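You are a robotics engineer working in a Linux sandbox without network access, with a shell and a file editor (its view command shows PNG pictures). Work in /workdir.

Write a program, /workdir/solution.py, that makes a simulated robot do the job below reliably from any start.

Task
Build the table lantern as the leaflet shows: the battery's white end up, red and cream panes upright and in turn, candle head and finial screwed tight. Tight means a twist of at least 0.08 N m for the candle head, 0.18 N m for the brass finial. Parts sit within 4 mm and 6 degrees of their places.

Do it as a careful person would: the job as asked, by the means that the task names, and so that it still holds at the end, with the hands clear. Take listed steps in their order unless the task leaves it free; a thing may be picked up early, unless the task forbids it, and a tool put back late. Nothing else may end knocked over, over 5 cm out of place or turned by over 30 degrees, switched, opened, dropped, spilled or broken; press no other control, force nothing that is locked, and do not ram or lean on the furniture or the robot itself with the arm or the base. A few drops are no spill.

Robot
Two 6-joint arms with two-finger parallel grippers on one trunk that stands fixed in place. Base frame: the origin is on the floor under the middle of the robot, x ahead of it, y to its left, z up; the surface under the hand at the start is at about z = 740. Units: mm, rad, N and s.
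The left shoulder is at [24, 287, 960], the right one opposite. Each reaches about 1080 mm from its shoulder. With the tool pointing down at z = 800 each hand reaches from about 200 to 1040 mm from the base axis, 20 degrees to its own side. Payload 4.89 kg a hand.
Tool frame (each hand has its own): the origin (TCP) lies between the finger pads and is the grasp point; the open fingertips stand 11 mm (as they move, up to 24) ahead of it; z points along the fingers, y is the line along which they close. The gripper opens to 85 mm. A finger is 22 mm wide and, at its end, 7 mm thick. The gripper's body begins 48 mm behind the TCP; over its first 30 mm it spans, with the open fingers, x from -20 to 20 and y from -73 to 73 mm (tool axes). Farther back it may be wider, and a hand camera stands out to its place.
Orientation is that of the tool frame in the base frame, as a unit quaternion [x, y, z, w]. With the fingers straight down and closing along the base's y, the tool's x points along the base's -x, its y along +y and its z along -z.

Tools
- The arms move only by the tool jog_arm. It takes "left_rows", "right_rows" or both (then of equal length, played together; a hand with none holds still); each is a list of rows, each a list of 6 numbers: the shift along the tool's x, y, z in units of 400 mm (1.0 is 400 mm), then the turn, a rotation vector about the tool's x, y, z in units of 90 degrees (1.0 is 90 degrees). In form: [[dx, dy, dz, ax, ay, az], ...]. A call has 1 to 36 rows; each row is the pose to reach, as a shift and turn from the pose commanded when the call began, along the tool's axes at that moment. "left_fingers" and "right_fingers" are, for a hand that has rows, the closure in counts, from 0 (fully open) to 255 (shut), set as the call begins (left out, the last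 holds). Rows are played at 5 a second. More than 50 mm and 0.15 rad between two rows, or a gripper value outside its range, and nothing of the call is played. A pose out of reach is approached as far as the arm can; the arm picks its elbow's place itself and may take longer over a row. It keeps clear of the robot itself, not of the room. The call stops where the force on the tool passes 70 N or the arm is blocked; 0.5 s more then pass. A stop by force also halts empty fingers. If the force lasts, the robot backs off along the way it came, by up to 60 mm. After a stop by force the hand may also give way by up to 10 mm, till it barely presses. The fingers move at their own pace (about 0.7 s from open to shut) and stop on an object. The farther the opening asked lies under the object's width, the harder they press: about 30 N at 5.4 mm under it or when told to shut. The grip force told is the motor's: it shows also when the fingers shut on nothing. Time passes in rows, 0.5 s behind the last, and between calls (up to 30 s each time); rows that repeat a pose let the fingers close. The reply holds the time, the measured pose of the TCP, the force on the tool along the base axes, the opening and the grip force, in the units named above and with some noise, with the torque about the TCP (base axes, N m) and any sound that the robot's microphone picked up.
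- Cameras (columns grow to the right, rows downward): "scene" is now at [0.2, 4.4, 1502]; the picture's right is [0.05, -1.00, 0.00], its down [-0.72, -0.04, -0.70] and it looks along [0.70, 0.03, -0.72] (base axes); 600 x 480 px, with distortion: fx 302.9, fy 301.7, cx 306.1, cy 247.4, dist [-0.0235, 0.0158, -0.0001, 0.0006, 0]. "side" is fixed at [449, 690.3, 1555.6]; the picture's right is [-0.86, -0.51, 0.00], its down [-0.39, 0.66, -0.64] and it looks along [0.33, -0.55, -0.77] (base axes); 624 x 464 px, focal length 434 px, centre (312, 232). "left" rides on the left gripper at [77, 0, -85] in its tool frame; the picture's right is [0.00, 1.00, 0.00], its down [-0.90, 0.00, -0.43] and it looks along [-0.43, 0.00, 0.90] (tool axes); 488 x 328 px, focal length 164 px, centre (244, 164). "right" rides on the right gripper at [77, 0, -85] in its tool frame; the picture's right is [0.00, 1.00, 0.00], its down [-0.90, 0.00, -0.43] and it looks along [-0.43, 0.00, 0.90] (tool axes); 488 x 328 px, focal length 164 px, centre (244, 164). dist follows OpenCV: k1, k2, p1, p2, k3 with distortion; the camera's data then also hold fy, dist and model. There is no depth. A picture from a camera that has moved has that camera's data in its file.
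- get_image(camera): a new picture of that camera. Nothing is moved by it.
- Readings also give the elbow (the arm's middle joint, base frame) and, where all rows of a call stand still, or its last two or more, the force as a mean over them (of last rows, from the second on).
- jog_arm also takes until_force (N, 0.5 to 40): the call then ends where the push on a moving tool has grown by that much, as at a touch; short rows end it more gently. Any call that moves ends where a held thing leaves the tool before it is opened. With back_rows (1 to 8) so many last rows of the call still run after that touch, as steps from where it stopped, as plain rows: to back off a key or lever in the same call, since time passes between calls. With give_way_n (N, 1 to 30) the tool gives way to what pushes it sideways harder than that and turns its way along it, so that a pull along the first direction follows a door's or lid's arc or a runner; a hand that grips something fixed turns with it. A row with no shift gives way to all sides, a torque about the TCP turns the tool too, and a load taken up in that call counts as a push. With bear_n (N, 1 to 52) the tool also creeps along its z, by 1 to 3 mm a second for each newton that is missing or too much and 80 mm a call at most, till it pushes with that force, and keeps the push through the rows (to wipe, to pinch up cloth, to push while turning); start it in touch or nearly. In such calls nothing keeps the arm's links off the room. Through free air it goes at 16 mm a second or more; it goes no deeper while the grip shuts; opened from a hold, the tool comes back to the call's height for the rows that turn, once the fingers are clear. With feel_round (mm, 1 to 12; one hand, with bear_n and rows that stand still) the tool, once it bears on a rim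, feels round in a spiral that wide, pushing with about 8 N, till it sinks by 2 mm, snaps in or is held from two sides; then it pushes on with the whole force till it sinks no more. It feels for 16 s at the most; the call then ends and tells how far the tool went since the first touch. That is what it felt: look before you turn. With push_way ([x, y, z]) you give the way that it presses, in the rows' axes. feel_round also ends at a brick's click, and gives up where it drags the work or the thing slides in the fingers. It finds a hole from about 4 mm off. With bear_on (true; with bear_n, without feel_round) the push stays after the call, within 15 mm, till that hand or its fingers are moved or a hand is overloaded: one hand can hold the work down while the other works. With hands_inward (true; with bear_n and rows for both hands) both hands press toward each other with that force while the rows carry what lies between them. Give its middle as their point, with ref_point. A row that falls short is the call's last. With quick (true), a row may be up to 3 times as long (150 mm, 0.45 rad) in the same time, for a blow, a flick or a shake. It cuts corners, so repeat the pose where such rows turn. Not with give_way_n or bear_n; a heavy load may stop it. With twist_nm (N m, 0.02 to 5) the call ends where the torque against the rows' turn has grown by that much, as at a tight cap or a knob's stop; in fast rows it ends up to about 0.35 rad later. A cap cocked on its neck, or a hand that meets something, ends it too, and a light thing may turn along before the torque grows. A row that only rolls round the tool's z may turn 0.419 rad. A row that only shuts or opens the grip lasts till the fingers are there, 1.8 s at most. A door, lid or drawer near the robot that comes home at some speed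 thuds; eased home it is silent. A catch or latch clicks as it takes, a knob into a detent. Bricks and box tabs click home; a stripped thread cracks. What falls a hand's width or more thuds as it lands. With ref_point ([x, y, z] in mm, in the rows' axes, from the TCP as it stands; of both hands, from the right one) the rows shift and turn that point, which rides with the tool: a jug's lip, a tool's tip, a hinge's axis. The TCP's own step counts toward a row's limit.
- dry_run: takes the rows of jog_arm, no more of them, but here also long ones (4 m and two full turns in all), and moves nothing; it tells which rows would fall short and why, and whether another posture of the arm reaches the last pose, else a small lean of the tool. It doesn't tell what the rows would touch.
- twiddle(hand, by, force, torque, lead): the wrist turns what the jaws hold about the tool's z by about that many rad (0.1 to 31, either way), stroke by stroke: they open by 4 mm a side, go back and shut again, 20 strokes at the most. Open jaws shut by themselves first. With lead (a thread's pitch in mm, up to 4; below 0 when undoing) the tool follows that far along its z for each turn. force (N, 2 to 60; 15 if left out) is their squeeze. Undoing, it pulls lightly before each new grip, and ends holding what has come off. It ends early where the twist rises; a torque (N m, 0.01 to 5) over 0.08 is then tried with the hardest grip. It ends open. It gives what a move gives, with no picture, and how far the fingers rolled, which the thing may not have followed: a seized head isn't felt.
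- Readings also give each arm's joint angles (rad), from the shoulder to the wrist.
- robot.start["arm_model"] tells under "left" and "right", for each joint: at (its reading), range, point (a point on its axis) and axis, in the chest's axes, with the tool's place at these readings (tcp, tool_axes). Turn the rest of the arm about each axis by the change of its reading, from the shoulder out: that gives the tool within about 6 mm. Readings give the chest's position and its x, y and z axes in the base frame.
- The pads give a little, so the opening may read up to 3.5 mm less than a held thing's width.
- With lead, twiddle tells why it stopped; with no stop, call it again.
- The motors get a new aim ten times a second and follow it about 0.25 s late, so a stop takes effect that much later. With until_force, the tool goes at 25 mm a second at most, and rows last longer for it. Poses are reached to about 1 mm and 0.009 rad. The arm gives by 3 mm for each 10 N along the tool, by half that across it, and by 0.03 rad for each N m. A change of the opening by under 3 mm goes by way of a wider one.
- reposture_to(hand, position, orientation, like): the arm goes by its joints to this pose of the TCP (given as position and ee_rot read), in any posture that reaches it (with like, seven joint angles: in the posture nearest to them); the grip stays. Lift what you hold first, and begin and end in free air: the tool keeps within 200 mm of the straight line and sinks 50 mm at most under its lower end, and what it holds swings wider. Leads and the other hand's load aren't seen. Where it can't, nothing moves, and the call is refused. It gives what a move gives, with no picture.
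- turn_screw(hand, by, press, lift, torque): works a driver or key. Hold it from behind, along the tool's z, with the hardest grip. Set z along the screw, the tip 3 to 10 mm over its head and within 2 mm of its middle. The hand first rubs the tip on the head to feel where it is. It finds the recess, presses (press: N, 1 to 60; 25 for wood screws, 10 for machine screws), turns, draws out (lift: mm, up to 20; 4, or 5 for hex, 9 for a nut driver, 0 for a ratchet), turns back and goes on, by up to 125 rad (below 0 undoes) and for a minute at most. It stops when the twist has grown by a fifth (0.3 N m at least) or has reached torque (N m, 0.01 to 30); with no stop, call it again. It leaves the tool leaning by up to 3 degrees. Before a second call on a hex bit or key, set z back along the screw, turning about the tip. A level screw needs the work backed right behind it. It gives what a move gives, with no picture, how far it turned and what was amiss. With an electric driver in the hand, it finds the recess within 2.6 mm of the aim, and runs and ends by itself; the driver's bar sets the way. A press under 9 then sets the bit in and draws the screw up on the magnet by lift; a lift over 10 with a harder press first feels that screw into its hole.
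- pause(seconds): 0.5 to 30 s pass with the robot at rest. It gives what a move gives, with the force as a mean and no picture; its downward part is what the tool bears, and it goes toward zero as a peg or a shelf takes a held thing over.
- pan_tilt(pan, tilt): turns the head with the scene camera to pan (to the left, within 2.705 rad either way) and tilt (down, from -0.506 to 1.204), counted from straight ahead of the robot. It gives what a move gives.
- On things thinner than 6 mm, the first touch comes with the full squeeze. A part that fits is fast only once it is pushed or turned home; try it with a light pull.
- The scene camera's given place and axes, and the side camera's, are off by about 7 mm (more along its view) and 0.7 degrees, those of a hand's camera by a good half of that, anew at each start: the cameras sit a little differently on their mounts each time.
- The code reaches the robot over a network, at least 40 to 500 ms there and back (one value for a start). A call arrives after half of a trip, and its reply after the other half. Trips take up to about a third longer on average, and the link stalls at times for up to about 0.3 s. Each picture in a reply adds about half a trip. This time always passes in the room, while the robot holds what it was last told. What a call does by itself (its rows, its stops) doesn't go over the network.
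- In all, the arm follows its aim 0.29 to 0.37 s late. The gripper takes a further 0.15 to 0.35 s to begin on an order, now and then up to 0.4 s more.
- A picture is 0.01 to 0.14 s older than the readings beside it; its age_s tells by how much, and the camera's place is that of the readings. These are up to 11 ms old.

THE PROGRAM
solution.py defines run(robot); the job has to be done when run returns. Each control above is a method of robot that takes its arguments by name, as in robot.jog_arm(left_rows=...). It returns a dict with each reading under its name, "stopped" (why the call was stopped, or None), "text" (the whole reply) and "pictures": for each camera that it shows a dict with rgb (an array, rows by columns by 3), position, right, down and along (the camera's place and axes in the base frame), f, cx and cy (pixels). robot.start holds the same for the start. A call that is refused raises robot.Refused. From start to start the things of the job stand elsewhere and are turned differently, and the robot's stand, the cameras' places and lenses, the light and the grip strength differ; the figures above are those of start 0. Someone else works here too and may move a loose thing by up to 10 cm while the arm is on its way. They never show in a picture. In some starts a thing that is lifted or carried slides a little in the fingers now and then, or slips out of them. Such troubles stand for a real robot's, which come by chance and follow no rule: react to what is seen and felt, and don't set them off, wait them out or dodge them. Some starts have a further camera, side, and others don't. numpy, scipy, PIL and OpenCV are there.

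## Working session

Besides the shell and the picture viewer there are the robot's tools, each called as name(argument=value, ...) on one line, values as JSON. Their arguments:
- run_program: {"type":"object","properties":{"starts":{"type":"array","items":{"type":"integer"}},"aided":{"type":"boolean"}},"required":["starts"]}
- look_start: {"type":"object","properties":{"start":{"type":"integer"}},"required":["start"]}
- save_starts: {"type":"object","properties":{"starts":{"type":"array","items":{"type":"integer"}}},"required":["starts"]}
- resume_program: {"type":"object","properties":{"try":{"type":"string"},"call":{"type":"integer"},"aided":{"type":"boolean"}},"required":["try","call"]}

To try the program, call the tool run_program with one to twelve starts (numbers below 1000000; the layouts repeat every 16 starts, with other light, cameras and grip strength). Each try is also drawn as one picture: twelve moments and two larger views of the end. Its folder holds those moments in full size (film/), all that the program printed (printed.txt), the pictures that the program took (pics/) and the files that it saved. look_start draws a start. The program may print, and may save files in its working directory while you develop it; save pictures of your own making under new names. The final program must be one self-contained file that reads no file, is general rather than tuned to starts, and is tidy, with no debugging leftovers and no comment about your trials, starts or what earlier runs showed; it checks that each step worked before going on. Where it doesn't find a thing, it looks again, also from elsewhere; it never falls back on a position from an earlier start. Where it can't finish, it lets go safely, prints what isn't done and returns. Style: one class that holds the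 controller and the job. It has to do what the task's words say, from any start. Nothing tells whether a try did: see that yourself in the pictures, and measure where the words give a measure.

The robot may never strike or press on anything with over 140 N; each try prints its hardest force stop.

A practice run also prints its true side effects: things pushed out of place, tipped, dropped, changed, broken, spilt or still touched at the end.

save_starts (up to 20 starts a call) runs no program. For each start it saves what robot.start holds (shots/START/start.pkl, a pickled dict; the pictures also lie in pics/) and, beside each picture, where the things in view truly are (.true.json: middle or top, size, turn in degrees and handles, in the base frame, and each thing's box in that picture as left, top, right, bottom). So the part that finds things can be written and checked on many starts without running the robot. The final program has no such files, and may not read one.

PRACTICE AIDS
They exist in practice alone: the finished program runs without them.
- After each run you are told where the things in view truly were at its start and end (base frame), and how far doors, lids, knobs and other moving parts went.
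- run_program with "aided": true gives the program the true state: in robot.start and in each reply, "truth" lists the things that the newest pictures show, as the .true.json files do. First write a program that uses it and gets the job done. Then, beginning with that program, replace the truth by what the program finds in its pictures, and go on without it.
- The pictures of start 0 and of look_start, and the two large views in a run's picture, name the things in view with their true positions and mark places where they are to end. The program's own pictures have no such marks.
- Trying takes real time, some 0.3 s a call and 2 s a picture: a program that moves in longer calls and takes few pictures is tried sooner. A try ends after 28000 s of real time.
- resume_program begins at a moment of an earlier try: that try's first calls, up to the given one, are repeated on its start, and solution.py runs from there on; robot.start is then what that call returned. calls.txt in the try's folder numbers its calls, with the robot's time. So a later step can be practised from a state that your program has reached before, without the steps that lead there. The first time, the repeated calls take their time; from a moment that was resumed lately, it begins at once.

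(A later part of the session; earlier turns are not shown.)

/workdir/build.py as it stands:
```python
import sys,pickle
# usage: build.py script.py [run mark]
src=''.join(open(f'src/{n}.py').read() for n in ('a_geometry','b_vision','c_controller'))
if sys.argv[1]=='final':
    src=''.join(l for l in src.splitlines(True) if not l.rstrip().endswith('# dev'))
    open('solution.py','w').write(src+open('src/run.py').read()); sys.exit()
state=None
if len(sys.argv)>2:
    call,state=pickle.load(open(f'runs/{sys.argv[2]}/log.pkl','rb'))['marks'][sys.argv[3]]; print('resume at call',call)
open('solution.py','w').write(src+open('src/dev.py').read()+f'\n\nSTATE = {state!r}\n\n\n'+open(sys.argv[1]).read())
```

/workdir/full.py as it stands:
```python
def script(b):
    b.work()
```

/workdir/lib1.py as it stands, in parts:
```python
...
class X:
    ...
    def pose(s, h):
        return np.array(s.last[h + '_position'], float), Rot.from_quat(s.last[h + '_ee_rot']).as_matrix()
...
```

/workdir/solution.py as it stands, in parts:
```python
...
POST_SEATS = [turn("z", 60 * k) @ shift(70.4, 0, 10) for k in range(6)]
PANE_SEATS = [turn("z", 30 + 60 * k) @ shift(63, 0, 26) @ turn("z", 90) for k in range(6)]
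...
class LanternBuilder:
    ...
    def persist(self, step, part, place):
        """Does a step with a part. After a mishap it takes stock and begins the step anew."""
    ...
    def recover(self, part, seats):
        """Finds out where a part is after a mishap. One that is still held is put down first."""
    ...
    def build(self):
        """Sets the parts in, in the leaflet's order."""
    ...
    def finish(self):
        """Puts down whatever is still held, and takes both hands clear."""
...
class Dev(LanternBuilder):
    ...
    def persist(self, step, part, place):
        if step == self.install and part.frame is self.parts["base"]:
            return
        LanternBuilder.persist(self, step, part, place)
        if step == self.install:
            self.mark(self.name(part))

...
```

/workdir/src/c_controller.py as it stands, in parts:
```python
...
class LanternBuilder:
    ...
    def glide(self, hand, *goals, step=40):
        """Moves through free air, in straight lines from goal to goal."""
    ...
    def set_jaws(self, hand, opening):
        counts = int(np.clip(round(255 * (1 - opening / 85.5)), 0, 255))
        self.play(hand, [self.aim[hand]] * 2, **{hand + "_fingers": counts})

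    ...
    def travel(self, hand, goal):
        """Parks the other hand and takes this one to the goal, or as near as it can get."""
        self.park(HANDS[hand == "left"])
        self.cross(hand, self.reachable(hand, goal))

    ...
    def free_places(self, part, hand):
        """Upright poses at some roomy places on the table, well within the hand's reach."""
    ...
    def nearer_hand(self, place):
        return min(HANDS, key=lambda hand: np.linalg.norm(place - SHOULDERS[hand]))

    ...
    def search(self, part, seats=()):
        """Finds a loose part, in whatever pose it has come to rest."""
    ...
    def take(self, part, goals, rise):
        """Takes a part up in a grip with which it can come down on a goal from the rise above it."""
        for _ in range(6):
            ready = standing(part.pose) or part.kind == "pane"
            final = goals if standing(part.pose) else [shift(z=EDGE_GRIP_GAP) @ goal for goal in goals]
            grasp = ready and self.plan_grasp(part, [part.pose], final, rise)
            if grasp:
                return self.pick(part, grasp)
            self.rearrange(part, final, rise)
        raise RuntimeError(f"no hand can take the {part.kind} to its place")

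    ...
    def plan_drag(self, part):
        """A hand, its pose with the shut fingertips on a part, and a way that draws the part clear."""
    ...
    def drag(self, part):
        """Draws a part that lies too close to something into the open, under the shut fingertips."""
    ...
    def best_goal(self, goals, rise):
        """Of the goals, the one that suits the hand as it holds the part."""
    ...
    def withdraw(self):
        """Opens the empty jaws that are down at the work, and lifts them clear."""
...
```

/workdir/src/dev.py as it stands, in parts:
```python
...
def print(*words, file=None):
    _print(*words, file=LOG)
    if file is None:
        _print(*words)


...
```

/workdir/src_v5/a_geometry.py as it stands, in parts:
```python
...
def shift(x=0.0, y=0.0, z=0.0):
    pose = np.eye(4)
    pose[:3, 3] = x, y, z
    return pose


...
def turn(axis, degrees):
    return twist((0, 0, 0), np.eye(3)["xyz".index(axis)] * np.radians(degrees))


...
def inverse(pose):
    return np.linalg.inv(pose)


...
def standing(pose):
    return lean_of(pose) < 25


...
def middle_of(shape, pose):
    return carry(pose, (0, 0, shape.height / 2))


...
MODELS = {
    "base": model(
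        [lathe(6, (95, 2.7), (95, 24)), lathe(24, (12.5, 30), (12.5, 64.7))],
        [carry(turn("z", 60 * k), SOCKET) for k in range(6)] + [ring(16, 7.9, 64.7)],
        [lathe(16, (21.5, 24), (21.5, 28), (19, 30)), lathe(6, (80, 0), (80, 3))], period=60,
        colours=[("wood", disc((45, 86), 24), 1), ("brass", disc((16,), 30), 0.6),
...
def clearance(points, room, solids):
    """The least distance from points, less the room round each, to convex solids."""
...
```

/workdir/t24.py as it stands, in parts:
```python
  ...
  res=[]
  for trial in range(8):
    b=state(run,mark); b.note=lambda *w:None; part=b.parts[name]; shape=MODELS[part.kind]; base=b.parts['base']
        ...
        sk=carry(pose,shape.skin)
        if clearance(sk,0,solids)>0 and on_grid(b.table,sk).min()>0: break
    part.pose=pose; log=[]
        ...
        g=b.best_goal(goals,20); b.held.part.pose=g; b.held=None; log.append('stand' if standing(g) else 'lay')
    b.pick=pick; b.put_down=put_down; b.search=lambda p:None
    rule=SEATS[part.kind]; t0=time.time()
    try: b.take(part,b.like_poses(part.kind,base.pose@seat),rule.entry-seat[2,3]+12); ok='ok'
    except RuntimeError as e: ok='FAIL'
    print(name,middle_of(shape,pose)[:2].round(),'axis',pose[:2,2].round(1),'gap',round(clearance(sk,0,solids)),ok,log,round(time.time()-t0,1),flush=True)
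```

```bash
cd /workdir; export OMP_NUM_THREADS=1 OPENBLAS_NUM_THREADS=1; python3 - <<'EOF'
s=open('t24.py').read()
s=s.replace("    b.pick=pick;","""    def drag(part):
        pl=b.plan_drag(part); part.pose=shift(*pl.way)@part.pose; log.append(f"drag{np.linalg.norm(pl.way):.0f}")
    b.drag=drag; b.pick=pick;""").replace("except RuntimeError as e","except (RuntimeError,LookupError) as e").replace("if clearance(sk,0,solids)>0 and","if 15>clearance(sk,0,solids)>0 and").replace("range(8)","range(6)")
open('t24.py','w').write(s)
EOF
(timeout 500 python3 t24.py 025_start30 1 | grep -v plan | cut -c1-130) & (timeout 500 python3 t24.py 025_start33 2 > /tmp/o2.txt); wait; echo; grep -v plan /tmp/o2.txt | cut -c1-130; sed -n 466,469p runs/026_start42/log.txt | cut -c1-150; grep -n "mishap 6" runs/026_start42/log.txt
```

```text
battery [657. 287.] axis [ 0.2 -1. ] gap 5 ok ['drag40', 'pickl6', 'lay', 'pickl21', 'stand', 'pickl26'] 15.7
battery [718. 480.] axis [ 0.4 -0.9] gap 11 ok ['pickl86', 'stand', 'pickl26'] 5.3
battery [665. 192.] axis [-0.2 -1. ] gap 0 ok ['drag40', 'pickl18', 'lay', 'pickl20', 'stand', 'pickl27'] 15.8
battery [645. 425.] axis [-0.9 -0.4] gap 1 ok ['pickl87', 'stand', 'pickl26'] 2.0
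battery [777. 246.] axis [0.3 0.9] gap 14 ok ['pickl54', 'stand', 'pickl26'] 3.6
battery [631. 409.] axis [-0.  1.] gap 8 ok ['pickl69', 'stand', 'pickl26'] 2.1
candle head [ 835. -126.] axis [ 0.7 -0.7] gap 11 ok ['pickr42', 'lay', 'pickr19', 'stand', 'pickr0'] 5.8
candle head [711. -85.] axis [-0.8 -0.5] gap 2 ok ['drag40', 'pickr33', 'stand', 'pickr0'] 7.9
candle head [731. -73.] axis [0.7 0.7] gap 2 ok ['drag40', 'pickl43', 'stand', 'pickr0'] 9.5
candle head [ 755. -133.] axis [1.  0.2] gap 9 ok ['pickr39', 'lay', 'pickr19', 'stand', 'pickr0'] 6.6
candle head [804.  15.] axis [ 0.1 -1. ] gap 4 ok ['drag80', 'pickr52', 'stand', 'pickl0'] 11.5
candle head [689. -83.] axis [1.  0.1] gap 6 ok ['pickr92', 'lay', 'pickr20', 'stand', 'pickr0'] 7.9
chimney [658. 166.] axis [-0.8  0.6] gap 1 ok ['pickl11', 'stand', 'pickl0'] 2.2
chimney [681. 177.] axis [-0.1 -1. ] gap 1 ok ['pickr94', 'stand', 'pickl0'] 8.1
chimney [703. 227.] axis [-0.5 -0.9] gap 3 ok ['pickr11', 'stand', 'pickl0'] 2.1
chimney [745. 168.] axis [1.  0.1] gap 12 ok ['pickl17', 'stand', 'pickl0'] 1.6
chimney [677. 143.] axis [-0.9 -0.4] gap 1 ok ['drag40', 'pickr11', 'stand', 'pickl0'] 5.1
chimney [695. 222.] axis [-0.1  1. ] gap 11 ok ['pickl13', 'stand', 'pickl0'] 1.5
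post 3 [797. 184.] axis [0.1 1. ] gap 12 ok ['pickl12', 'stand', 'pickl5'] 1.2
post 3 [732. 137.] axis [-1.  0.] gap 5 ok ['drag80', 'pickl24', 'stand', 'pickl5'] 11.5
post 3 [877. 207.] axis [0.9 0.3] gap 11 ok ['pickl61', 'lay', 'pickl11', 'stand', 'pickl5'] 4.4
post 3 [857. 165.] axis [-0.2 -1. ] gap 9 ok ['pickl45', 'stand', 'pickl5'] 3.0
post 3 [802. 149.] axis [0.3 1. ] gap 3 ok ['pickl15', 'stand', 'pickl5'] 1.7
post 3 [896. -48.] axis [-1.   0.1] gap 6 ok ['drag40', 'drag80', 'drag40', 'pickl43', 'stand', 'pickl5'] 27.3
pane 2 [916. -17.] axis [ 1.  -0.3] gap 14 FAIL ['drag40', 'drag120', 'drag40', 'drag40', 'drag40', 'drag40'] 78.3
pane 2 [848. -23.] axis [0.4 0.9] gap 15 ok ['pickr53', 'lay', 'pickr43'] 4.5
pane 2 [765. -78.] axis [0.7 0.7] gap 3 ok ['drag40', 'pickr37', 'lay', 'pickr43'] 41.0
pane 2 [825. -85.] axis [-0.9  0.4] gap 2 ok ['pickr61', 'lay', 'pickr43'] 5.2
pane 2 [1037. -167.] axis [-1.  -0.2] gap 4 FAIL [] 11.9
pane 2 [795. -64.] axis [0.9 0.5] gap 6 ok ['pickr41', 'lay', 'pickr43'] 6.4
finial [770. -59.] axis [-0.1 -1. ] gap 5 ok ['pickr115', 'stand', 'pickr14'] 3.7
finial [721. -72.] axis [-0.6  0.8] gap 2 ok ['drag120', 'pickr7', 'lay', 'pickr77', 'stand', 'pickr14'] 82.7
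finial [680. -74.] axis [-0.6  0.8] gap 4 ok ['drag80', 'pickr19', 'lay', 'pickr77', 'stand', 'pickr14'] 91.5

battery [708. 201.] axis [0.9 0.4] gap 14 ok ['pickl66', 'lay', 'pickl19', 'stand', 'pickl26'] 10.6
battery [693. 190.] axis [-0.8  0.6] gap 13 ok ['pickl29', 'lay', 'pickl18', 'stand', 'pickl26'] 13.2
battery [691. 256.] axis [0.4 0.9] gap 9 ok ['drag40', 'pickl51', 'lay', 'pickl19', 'stand', 'pickl26'] 35.9
battery [743. 363.] axis [-0.  1.] gap 11 ok ['pickl81', 'stand', 'pickl26'] 3.4
battery [655. 179.] axis [-0.1  1. ] gap 6 ok ['pickl52', 'stand', 'pickl26'] 3.5
battery [702. 307.] axis [ 0.4 -0.9] gap 11 ok ['drag40', 'pickl34', 'lay', 'pickl20', 'stand', 'pickl26'] 20.7
candle head [620. 150.] axis [1. 0.] gap 11 ok ['pickr97', 'lay', 'pickr19', 'stand', 'pickr0'] 10.4
candle head [752. 151.] axis [-0.6 -0.8] gap 5 ok ['pickl43', 'lay', 'pickl19', 'stand', 'pickl0'] 7.9
candle head [798.  13.] axis [-1.   0.2] gap 10 ok ['pickl1', 'lay', 'pickl19', 'stand', 'pickl0'] 9.4
candle head [725. 150.] axis [1.  0.2] gap 1 ok ['drag120', 'pickl5', 'lay', 'pickl20', 'stand', 'pickl0'] 22.7
candle head [752. -42.] axis [ 0.1 -1. ] gap 4 ok ['pickr39', 'lay', 'pickr20', 'stand', 'pickr0'] 6.7
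candle head [603. 156.] axis [ 0.3 -1. ] gap 14 ok ['pickr4', 'lay', 'pickr19', 'stand', 'pickr0'] 9.9
chimney [582. -74.] axis [ 0.2 -1. ] gap 12 ok ['pickr13', 'stand', 'pickr0'] 2.1
chimney [572. -43.] axis [ 0.3 -1. ] gap 1 ok ['pickr11', 'stand', 'pickr0'] 2.0
chimney [635. -96.] axis [-0.9 -0.4] gap 7 ok ['pickr11', 'stand', 'pickr0'] 1.5
chimney [670. -73.] axis [-1.  -0.3] gap 1 ok ['pickr57', 'stand', 'pickr0'] 2.0
chimney [ 621. -101.] axis [-0.8 -0.6] gap 14 ok ['pickr9', 'stand', 'pickr0'] 1.7
chimney [ 688. -100.] axis [0.2 1. ] gap 2 ok ['pickl32', 'stand', 'pickl0'] 2.2
post 3 [863.  93.] axis [-0.7  0.7] gap 9 ok ['pickl21', 'stand', 'pickr4'] 1.7
post 3 [851. 112.] axis [1. 0.] gap 9 ok ['pickl25', 'lay', 'pickl10', 'stand', 'pickr3'] 4.6
post 3 [801. 136.] axis [ 1.  -0.1] gap 12 ok ['pickl64', 'stand', 'pickr1'] 1.6
post 3 [719. 199.] axis [-0.1  1. ] gap 12 ok ['pickl35', 'stand', 'pickr4'] 1.6
post 3 [725. -61.] axis [-1.  -0.1] gap 8 ok ['pickr75', 'stand', 'pickr5'] 1.6
post 3 [627. 142.] axis [-0.7 -0.7] gap 0 ok ['drag40', 'pickl100', 'lay', 'pickl10', 'stand', 'pickr3'] 18.3
pane 2 [ 686. -145.] axis [-0.5 -0.9] gap 14 ok ['pickr60'] 2.1
pane 2 [837.   8.] axis [ 1.  -0.2] gap 10 ok ['pickr77', 'lay', 'pickr59'] 4.9
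pane 2 [ 725. -298.] axis [-0.  1.] gap 2 ok ['drag40', 'pickr73', 'lay', 'pickr45'] 17.7
pane 2 [ 678. -150.] axis [-0.8 -0.6] gap 10 ok ['pickr46'] 1.0
pane 2 [ 716. -147.] axis [-0.3 -1. ] gap 1 ok ['pickr57'] 1.0
pane 2 [ 615. -117.] axis [-0.5 -0.8] gap 11 ok ['pickr46'] 1.1
finial [712. -42.] axis [-0.8  0.5] gap 3 ok ['drag120', 'pickr28', 'lay', 'pickr77', 'stand', 'pickr14'] 108.3
finial [546.  96.] axis [-0.3  0.9] gap 9 ok ['pickl53', 'lay', 'pickl77', 'stand', 'pickl14'] 51.2
[459]   gripped 0.3 20.7 [-0.3, -0.5, -0.1]
the post was missed; looking again
[459] MARK mishap 459 t 1232.6
[465]   track post rack (782.9,292.1,740.0 y8.9 l0.0) s0.87 n109 [0.35 0.17]
619:[620] MARK mishap 620 t 1542.1
630:[632] MARK mishap 632 t 1571.4
```

```bash
cd /workdir; cat > s8.py <<'EOF'
def script(b):
    part = b.parts[NAME]
    base = b.parts["base"]
    if part.kind == "pane":
        seat = (PANE_SEATS[::2] + PANE_SEATS[1::2])[b.panes.index(part) if False else [p is part for p in b.panes].index(True)]
    elif part.kind == "post":
        seat = POST_SEATS[int(NAME[-1])]
    else:
        seat = shift(z={"battery": 32.5, "candle head": 54.3, "chimney": 26, "crown": 142, "roof": 160, "finial": 206}[NAME])
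    b.recover(part, [base.pose @ seat])
    b.persist(b.install, part, seat)
    b.finish()
EOF
cat > rs.sh <<'EOF'
#!/bin/bash
# rs.sh RUN mark name
python3 build.py s8.py "$1" "$2"; echo "NAME = '$3'" >> solution.py
EOF
chmod +x rs.sh; ./rs.sh 026_start42 "mishap 620" "pane 0"
```

```text
resume at call 620
```

resume_program(try="026_start42", call=620, aided=true)

```text
start 42: the program ran to its end; ended at 1842 s after 86 calls; force stops 0; side effects: lantern panes tipped; picture: runs/027_start42/film.png
truly, at the start (base frame, mm): lantern base middle [766.0, 60.0, 772.0], turned 172.0 degrees; lantern post middle [744.0, 357.0, 817.0], turned -171.0 degrees; red lantern pane middle [802.0, -96.0, 808.0], turned 2.0 degrees; lantern post middle [755.0, 288.0, 817.0], turned -171.0 degrees; cream lantern pane middle [805.0, -201.0, 808.0], turned 2.0 degrees; lantern post middle [765.0, 219.0, 817.0], turned -171.0 degrees; red lantern pane middle [803.0, -131.0, 808.0], turned 2.0 degrees; lantern post middle [797.0, 365.0, 817.0], turned -171.0 degrees; cream lantern pane middle [806.0, -236.0, 808.0], turned 2.0 degrees; lantern post middle [808.0, 296.0, 817.0], turned -171.0 degrees; red lantern pane middle [804.0, -166.0, 808.0], turned 2.0 degrees; lantern post middle [819.0, 227.0, 817.0], turned -171.0 degrees; cream lantern pane middle [807.0, -271.0, 808.0], turned 2.0 degrees; blue battery middle [780.0, 495.0, 764.0], turned 7.0 degrees; frosted chimney middle [557.0, -65.0, 790.0], turned -109.0 degrees; lantern crown middle [593.0, 301.0, 779.0], turned -11.0 degrees
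truly, at the end (base frame, mm): lantern base middle [689.0, 30.0, 772.0], turned 156.0 degrees; lantern post middle [532.0, -124.0, 750.0], turned 132.0 degrees; red lantern pane middle [849.0, 187.0, 801.0], turned 147.0 degrees; lantern post middle [746.0, 71.0, 821.0], turned 36.0 degrees; cream lantern pane middle [869.0, 92.0, 782.0], turned 151.0 degrees; lantern post middle [753.0, 1.0, 821.0], turned -24.0 degrees; red lantern pane middle [855.0, 153.0, 794.0], turned 147.0 degrees; lantern post middle [798.0, 367.0, 817.0], turned -170.0 degrees; cream lantern pane middle [871.0, 59.0, 779.0], turned 146.0 degrees; lantern post middle [835.0, 301.0, 813.0], turned -170.0 degrees; red lantern pane middle [864.0, 130.0, 785.0], turned 160.0 degrees; lantern post middle [847.0, 332.0, 773.0], turned 135.0 degrees; cream lantern pane middle [875.0, 25.0, 776.0], turned 136.0 degrees; blue battery middle [689.0, 29.0, 797.0], turned -33.0 degrees; frosted chimney middle [690.0, 29.0, 816.0], turned -103.0 degrees; lantern crown middle [587.0, 359.0, 779.0], turned -10.0 degrees
FAILED 706 LookupError: the pane was not found
```

```bash
cd /workdir; cut -c1-200 runs/027_start42/log.txt | grep -v "loose\|candidate" | head -50; grep -n "" runs/027_start42/calls.txt | sed -n '617,624p' | cut -c1-200; ls runs/027_start42 runs/027_start42/film
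```

```text
[622]     < jog_arm heard: thud
Traceback (most recent call last):
  File "solution.py", line 2048, in run
    script(b)
    ~~~~~~^^^
  File "solution.py", line 2067, in script
    b.recover(part, [base.pose @ seat])
    ~~~~~~~~~^^^^^^^^^^^^^^^^^^^^^^^^^^
  File "solution.py", line 1905, in recover
    self.search(part, seats)
    ~~~~~~~~~~~^^^^^^^^^^^^^
  File "solution.py", line 1356, in search
    raise LookupError(f"the {part.kind} was not found")
LookupError: the pane was not found

FAILED 706 LookupError: the pane was not found
617:617 1538.1 s jog_arm
618:618 1538.3 s get_image
619:619 1542.9 s jog_arm
620:620 1545.1 s jog_arm
621:621 1546.7 s jog_arm
622:622 1548.8 s jog_arm
623:623 1554.7 s jog_arm
624:624 1555.9 s jog_arm
runs/027_start42:
calls.txt
film
film.png
log.pkl
log.txt
pics
printed.txt
solution.py

runs/027_start42/film:
00_0s.png
01_64s.png
02_122s.png
03_182s.png
04_263s.png
05_413s.png
06_577s.png
07_917s.png
08_1096s.png
09_1293s.png
10_1593s.png
11_1842s.png
```

View /workdir/runs/027_start42/film.png

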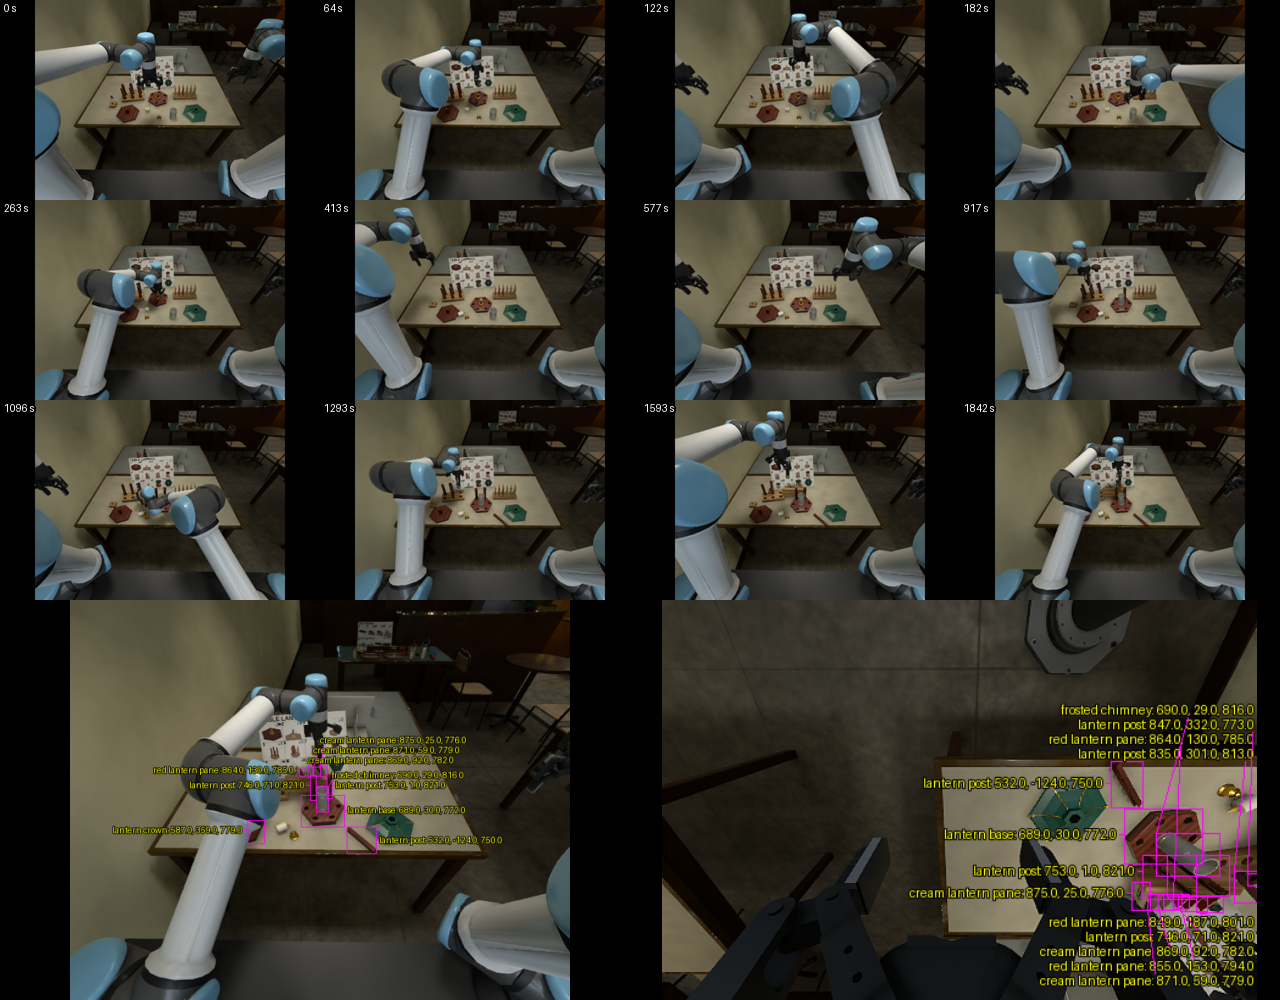

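```bash
cd /workdir; cat > s9.py <<'EOF'
def script(b):
    base = b.parts["base"]
    for name in ("pane 0", "post 0", "battery", "candle head"):
        part = b.parts[name]
        try:
            goals = b.free_places(part, b.nearer_hand(part.pose[:3, 3]))
            b.take(part, goals, 20)
            goal = b.best_goal(goals, 20); hand = b.held.hand
            tool = goal @ inverse(b.held.pose)
            tool = shift(z=22) @ goal @ inverse(b.held.pose) @ shift(z=MODELS[part.kind].height / 3) @ turn("x" if name == "pane 0" else "y", 35 if name != "candle head" else 50) @ shift(z=-MODELS[part.kind].height / 3)
            b.travel(hand, shift(z=40) @ tool); b.glide(hand, tool)
            b.held = None; b.set_jaws(hand, 70); b.withdraw()
            b.search(part)
            for _ in range(2):
                before = middle_of(MODELS[part.kind], part.pose)
                if standing(part.pose): break
                b.drag(part)
                b.search(part)
                print(name, "moved", middle_of(MODELS[part.kind], part.pose) - before)
        except Exception:
            print(traceback.format_exc())
EOF
python3 build.py s9.py 025_start30 cal
```

```text
resume at call 148
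```

resume_program(try="025_start30", call=148, aided=true)

```text
start 30: the program ran to its end; ended at 1161 s after 245 calls; force stops 0; side effects: none; picture: runs/028_start30/film.png
truly, at the start (base frame, mm): lantern base middle [840.0, 105.0, 772.0], turned 176.0 degrees; lantern post middle [887.0, 417.0, 817.0], turned -177.0 degrees; red lantern pane middle [936.0, -96.0, 808.0], turned -12.0 degrees; lantern post middle [890.0, 348.0, 817.0], turned -177.0 degrees; cream lantern pane middle [915.0, -198.0, 808.0], turned -12.0 degrees; lantern post middle [894.0, 278.0, 817.0], turned -177.0 degrees; red lantern pane middle [929.0, -130.0, 808.0], turned -12.0 degrees; lantern post middle [941.0, 420.0, 817.0], turned -177.0 degrees; cream lantern pane middle [907.0, -232.0, 808.0], turned -12.0 degrees; lantern post middle [944.0, 350.0, 817.0], turned -177.0 degrees; red lantern pane middle [922.0, -164.0, 808.0], turned -12.0 degrees; lantern post middle [948.0, 280.0, 817.0], turned -177.0 degrees; cream lantern pane middle [900.0, -267.0, 808.0], turned -12.0 degrees; blue battery middle [677.0, 555.0, 764.0], turned 98.0 degrees; frosted chimney middle [632.0, 155.0, 790.0], turned -96.0 degrees; lantern crown middle [728.0, 363.0, 779.0], turned 179.0 degrees
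truly, at the end (base frame, mm): lantern base middle [700.0, 30.0, 772.0], turned 155.0 degrees; lantern post middle [887.0, 417.0, 817.0], turned -177.0 degrees; red lantern pane middle [778.0, -433.0, 742.0], turned -29.0 degrees; lantern post middle [890.0, 348.0, 817.0], turned -177.0 degrees; cream lantern pane middle [915.0, -198.0, 808.0], turned -12.0 degrees; lantern post middle [758.0, 207.0, 749.0], turned 66.0 degrees; red lantern pane middle [929.0, -130.0, 808.0], turned -12.0 degrees; lantern post middle [941.0, 420.0, 817.0], turned -177.0 degrees; cream lantern pane middle [907.0, -232.0, 808.0], turned -12.0 degrees; lantern post middle [944.0, 350.0, 817.0], turned -177.0 degrees; red lantern pane middle [922.0, -164.0, 808.0], turned -12.0 degrees; lantern post middle [948.0, 280.0, 817.0], turned -177.0 degrees; cream lantern pane middle [900.0, -267.0, 808.0], turned -12.0 degrees; blue battery middle [677.0, 555.0, 747.0], turned 122.0 degrees; frosted chimney middle [632.0, 155.0, 790.0], turned -96.0 degrees; lantern crown middle [728.0, 363.0, 779.0], turned 179.0 degrees
pane 0 moved [16.05 35.91  0.  ]
pane 0 moved [109.24   0.67   0.  ]
post 0 moved [-10.49  -4.3   -0.78]
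post 0 moved [-35.97   2.68   0.  ]
battery moved [-36.82 -15.57  -0.  ]
battery moved [28.62 27.4   0.  ]
candle head moved [-39.15 -27.92   0.  ]
candle head moved [ -9.47 -24.24  -0.  ]
DONE 393 cpu 215
```

```bash
cd /workdir; grep -E "FOUND|drag|pressed|<|moved" runs/028_start30/log.txt | cut -c1-200
```

```text
[173] FOUND pane (622.9,-524.9,742.0 y-10.7 l90.0) [ 652.36 -469.73  742.  ] 1.13 False
[173] plan drag right (664.1,-447.7,770.3 y-0.0 l180.0) [15.31 36.96  0.  ] -13
[180]     < jog_arm stopped in row 9 (right hand): touch
[180]   pressed (664.9,-448.0,767.8 y0.1 l179.5) [-0.5, -0.5, 0.4]
[181]   dragged (681.3,-411.5,767.8 y0.1 l179.7) [-1.0, -1.2, 5.1]
[190] FOUND pane (638.8,-488.9,742.0 y152.1 l90.0) [ 668.41 -433.82  742.  ] 1.08 False
pane 0 moved [16.05 35.91  0.  ]
[190] plan drag right (696.1,-420.3,766.3 y-0.0 l180.0) [120.   0.   0.] -20
[197]     < jog_arm stopped in row 6 (right hand): touch
[197]   pressed (696.7,-420.7,767.7 y-0.2 l179.9) [-0.3, 0.1, 0.9]
[198]   dragged (736.5,-420.7,767.8 y-0.2 l179.9) [-1.5, 0.0, 7.1]
[199]   dragged (775.8,-420.2,767.8 y-0.2 l179.9) [-1.3, -0.5, 4.1]
[200]   dragged (816.1,-419.7,767.7 y-0.2 l179.9) [-1.1, 0.2, 2.6]
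[209] FOUND pane (748.1,-488.2,742.0 y151.9 l90.0) [ 777.65 -433.15  742.  ] 1.1 False
pane 0 moved [109.24   0.67   0.  ]
[242] FOUND post (874.6,208.8,749.9 y0.7 l90.0) [803.5  207.89 749.9 ] 1.27 False
[242] plan drag left (775.1,207.5,787.9 y-0.0 l180.0) [-36.96 -15.31   0.  ] -11
[249]     < jog_arm stopped in row 9 (left hand): touch
[249]   pressed (774.5,206.8,785.3 y-0.2 l179.8) [-0.2, -0.9, 1.2]
[250]   dragged (737.6,191.3,777.6 y-0.2 l179.7) [-0.1, 0.6, 0.7]
[259] FOUND post (864.1,202.3,749.1 y-1.0 l90.0) [793.01 203.59 749.12] 1.28 False
post 0 moved [-10.49  -4.3   -0.78]
[259] plan drag left (764.6,204.1,782.7 y-0.0 l180.0) [-40.   0.   0.] -13
[265]     < jog_arm stopped in row 7 (left hand): touch
[265]   pressed (764.5,203.4,782.3 y-0.3 l179.8) [-0.5, -0.2, 1.7]
[266]   dragged (724.4,203.7,782.3 y-0.3 l179.7) [1.9, -1.7, 4.5]
[275] FOUND post (828.1,205.1,749.1 y-0.9 l90.0) [757.03 206.27 749.12] 1.29 False
post 0 moved [-35.97   2.68   0.  ]
[300] FOUND battery (664.1,529.7,746.9 y31.5 l90.0) [684.53 542.29 746.87] 1.21 False
[300] plan drag left (668.2,532.2,780.0 y30.0 l180.0) [-36.96 -15.31   0.  ] -40
[307]     < jog_arm stopped in row 9 (left hand): touch
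[307]   pressed (668.1,532.0,777.7 y30.1 l179.7) [-0.4, 0.7, 1.7]
[308]   dragged (631.9,517.1,777.6 y30.1 l179.7) [1.6, 0.4, 4.5]
[317] FOUND battery (627.3,514.1,746.9 y31.8 l90.0) [647.7  526.72 746.87] 1.21 False
battery moved [-36.82 -15.57  -0.  ]
[317] plan drag left (664.0,536.8,779.3 y30.0 l180.0) [28.28 28.28  0.  ] -40
[323]     < jog_arm stopped in row 7 (left hand): touch
[323]   pressed (664.6,536.7,777.9 y30.0 l179.9) [0.2, -0.3, 0.8]
[324]   dragged (693.0,564.6,777.5 y30.0 l179.9) [-1.8, -2.4, 4.9]
[333] FOUND battery (655.9,541.5,746.9 y-148.3 l90.0) [676.33 554.12 746.87] 1.21 False
battery moved [28.62 27.4   0.  ]
[359] FOUND candle head (644.0,-386.9,756.9 y7.7 l90.0) [ 675.73 -382.63  756.85] 1.07 False
[359] plan drag right (701.1,-379.2,787.4 y-0.0 l180.0) [-30.61 -73.91   0.  ] -30
[365]     < jog_arm stopped in row 9 (right hand): touch
[365]   pressed (701.1,-379.0,784.9 y-0.3 l179.9) [0.3, 0.4, 0.9]
[366]   dragged (686.3,-415.4,776.1 y-0.3 l179.9) [0.0, -0.2, 0.7]
[367]   dragged (670.9,-451.8,763.9 y-0.3 l179.7) [1.5, 1.9, 3.8]
[376] FOUND candle head (604.6,-411.2,756.9 y-178.9 l90.0) [ 636.57 -410.55  756.85] 1.05 False
candle head moved [-39.15 -27.92   0.  ]
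[376] plan drag right (662.2,-410.1,787.2 y-0.0 l180.0) [ 15.31 -36.96   0.  ] -30
[383]     < jog_arm stopped in row 8 (right hand): touch
[383]   pressed (662.8,-410.1,785.0 y-0.5 l179.7) [0.8, 0.0, -0.3]
[384]   dragged (678.6,-446.5,773.4 y-0.5 l179.5) [-0.8, 0.2, -0.2]
[393] FOUND candle head (595.6,-440.4,756.9 y-169.8 l90.0) [ 627.1  -434.79  756.85] 1.04 False
candle head moved [ -9.47 -24.24  -0.  ]
```

```bash
cd /workdir; python3 build.py full.py; python3 -c "import ast;ast.parse(open('solution.py').read())"; cp -r src src_v6
```

```text
(no output)
```

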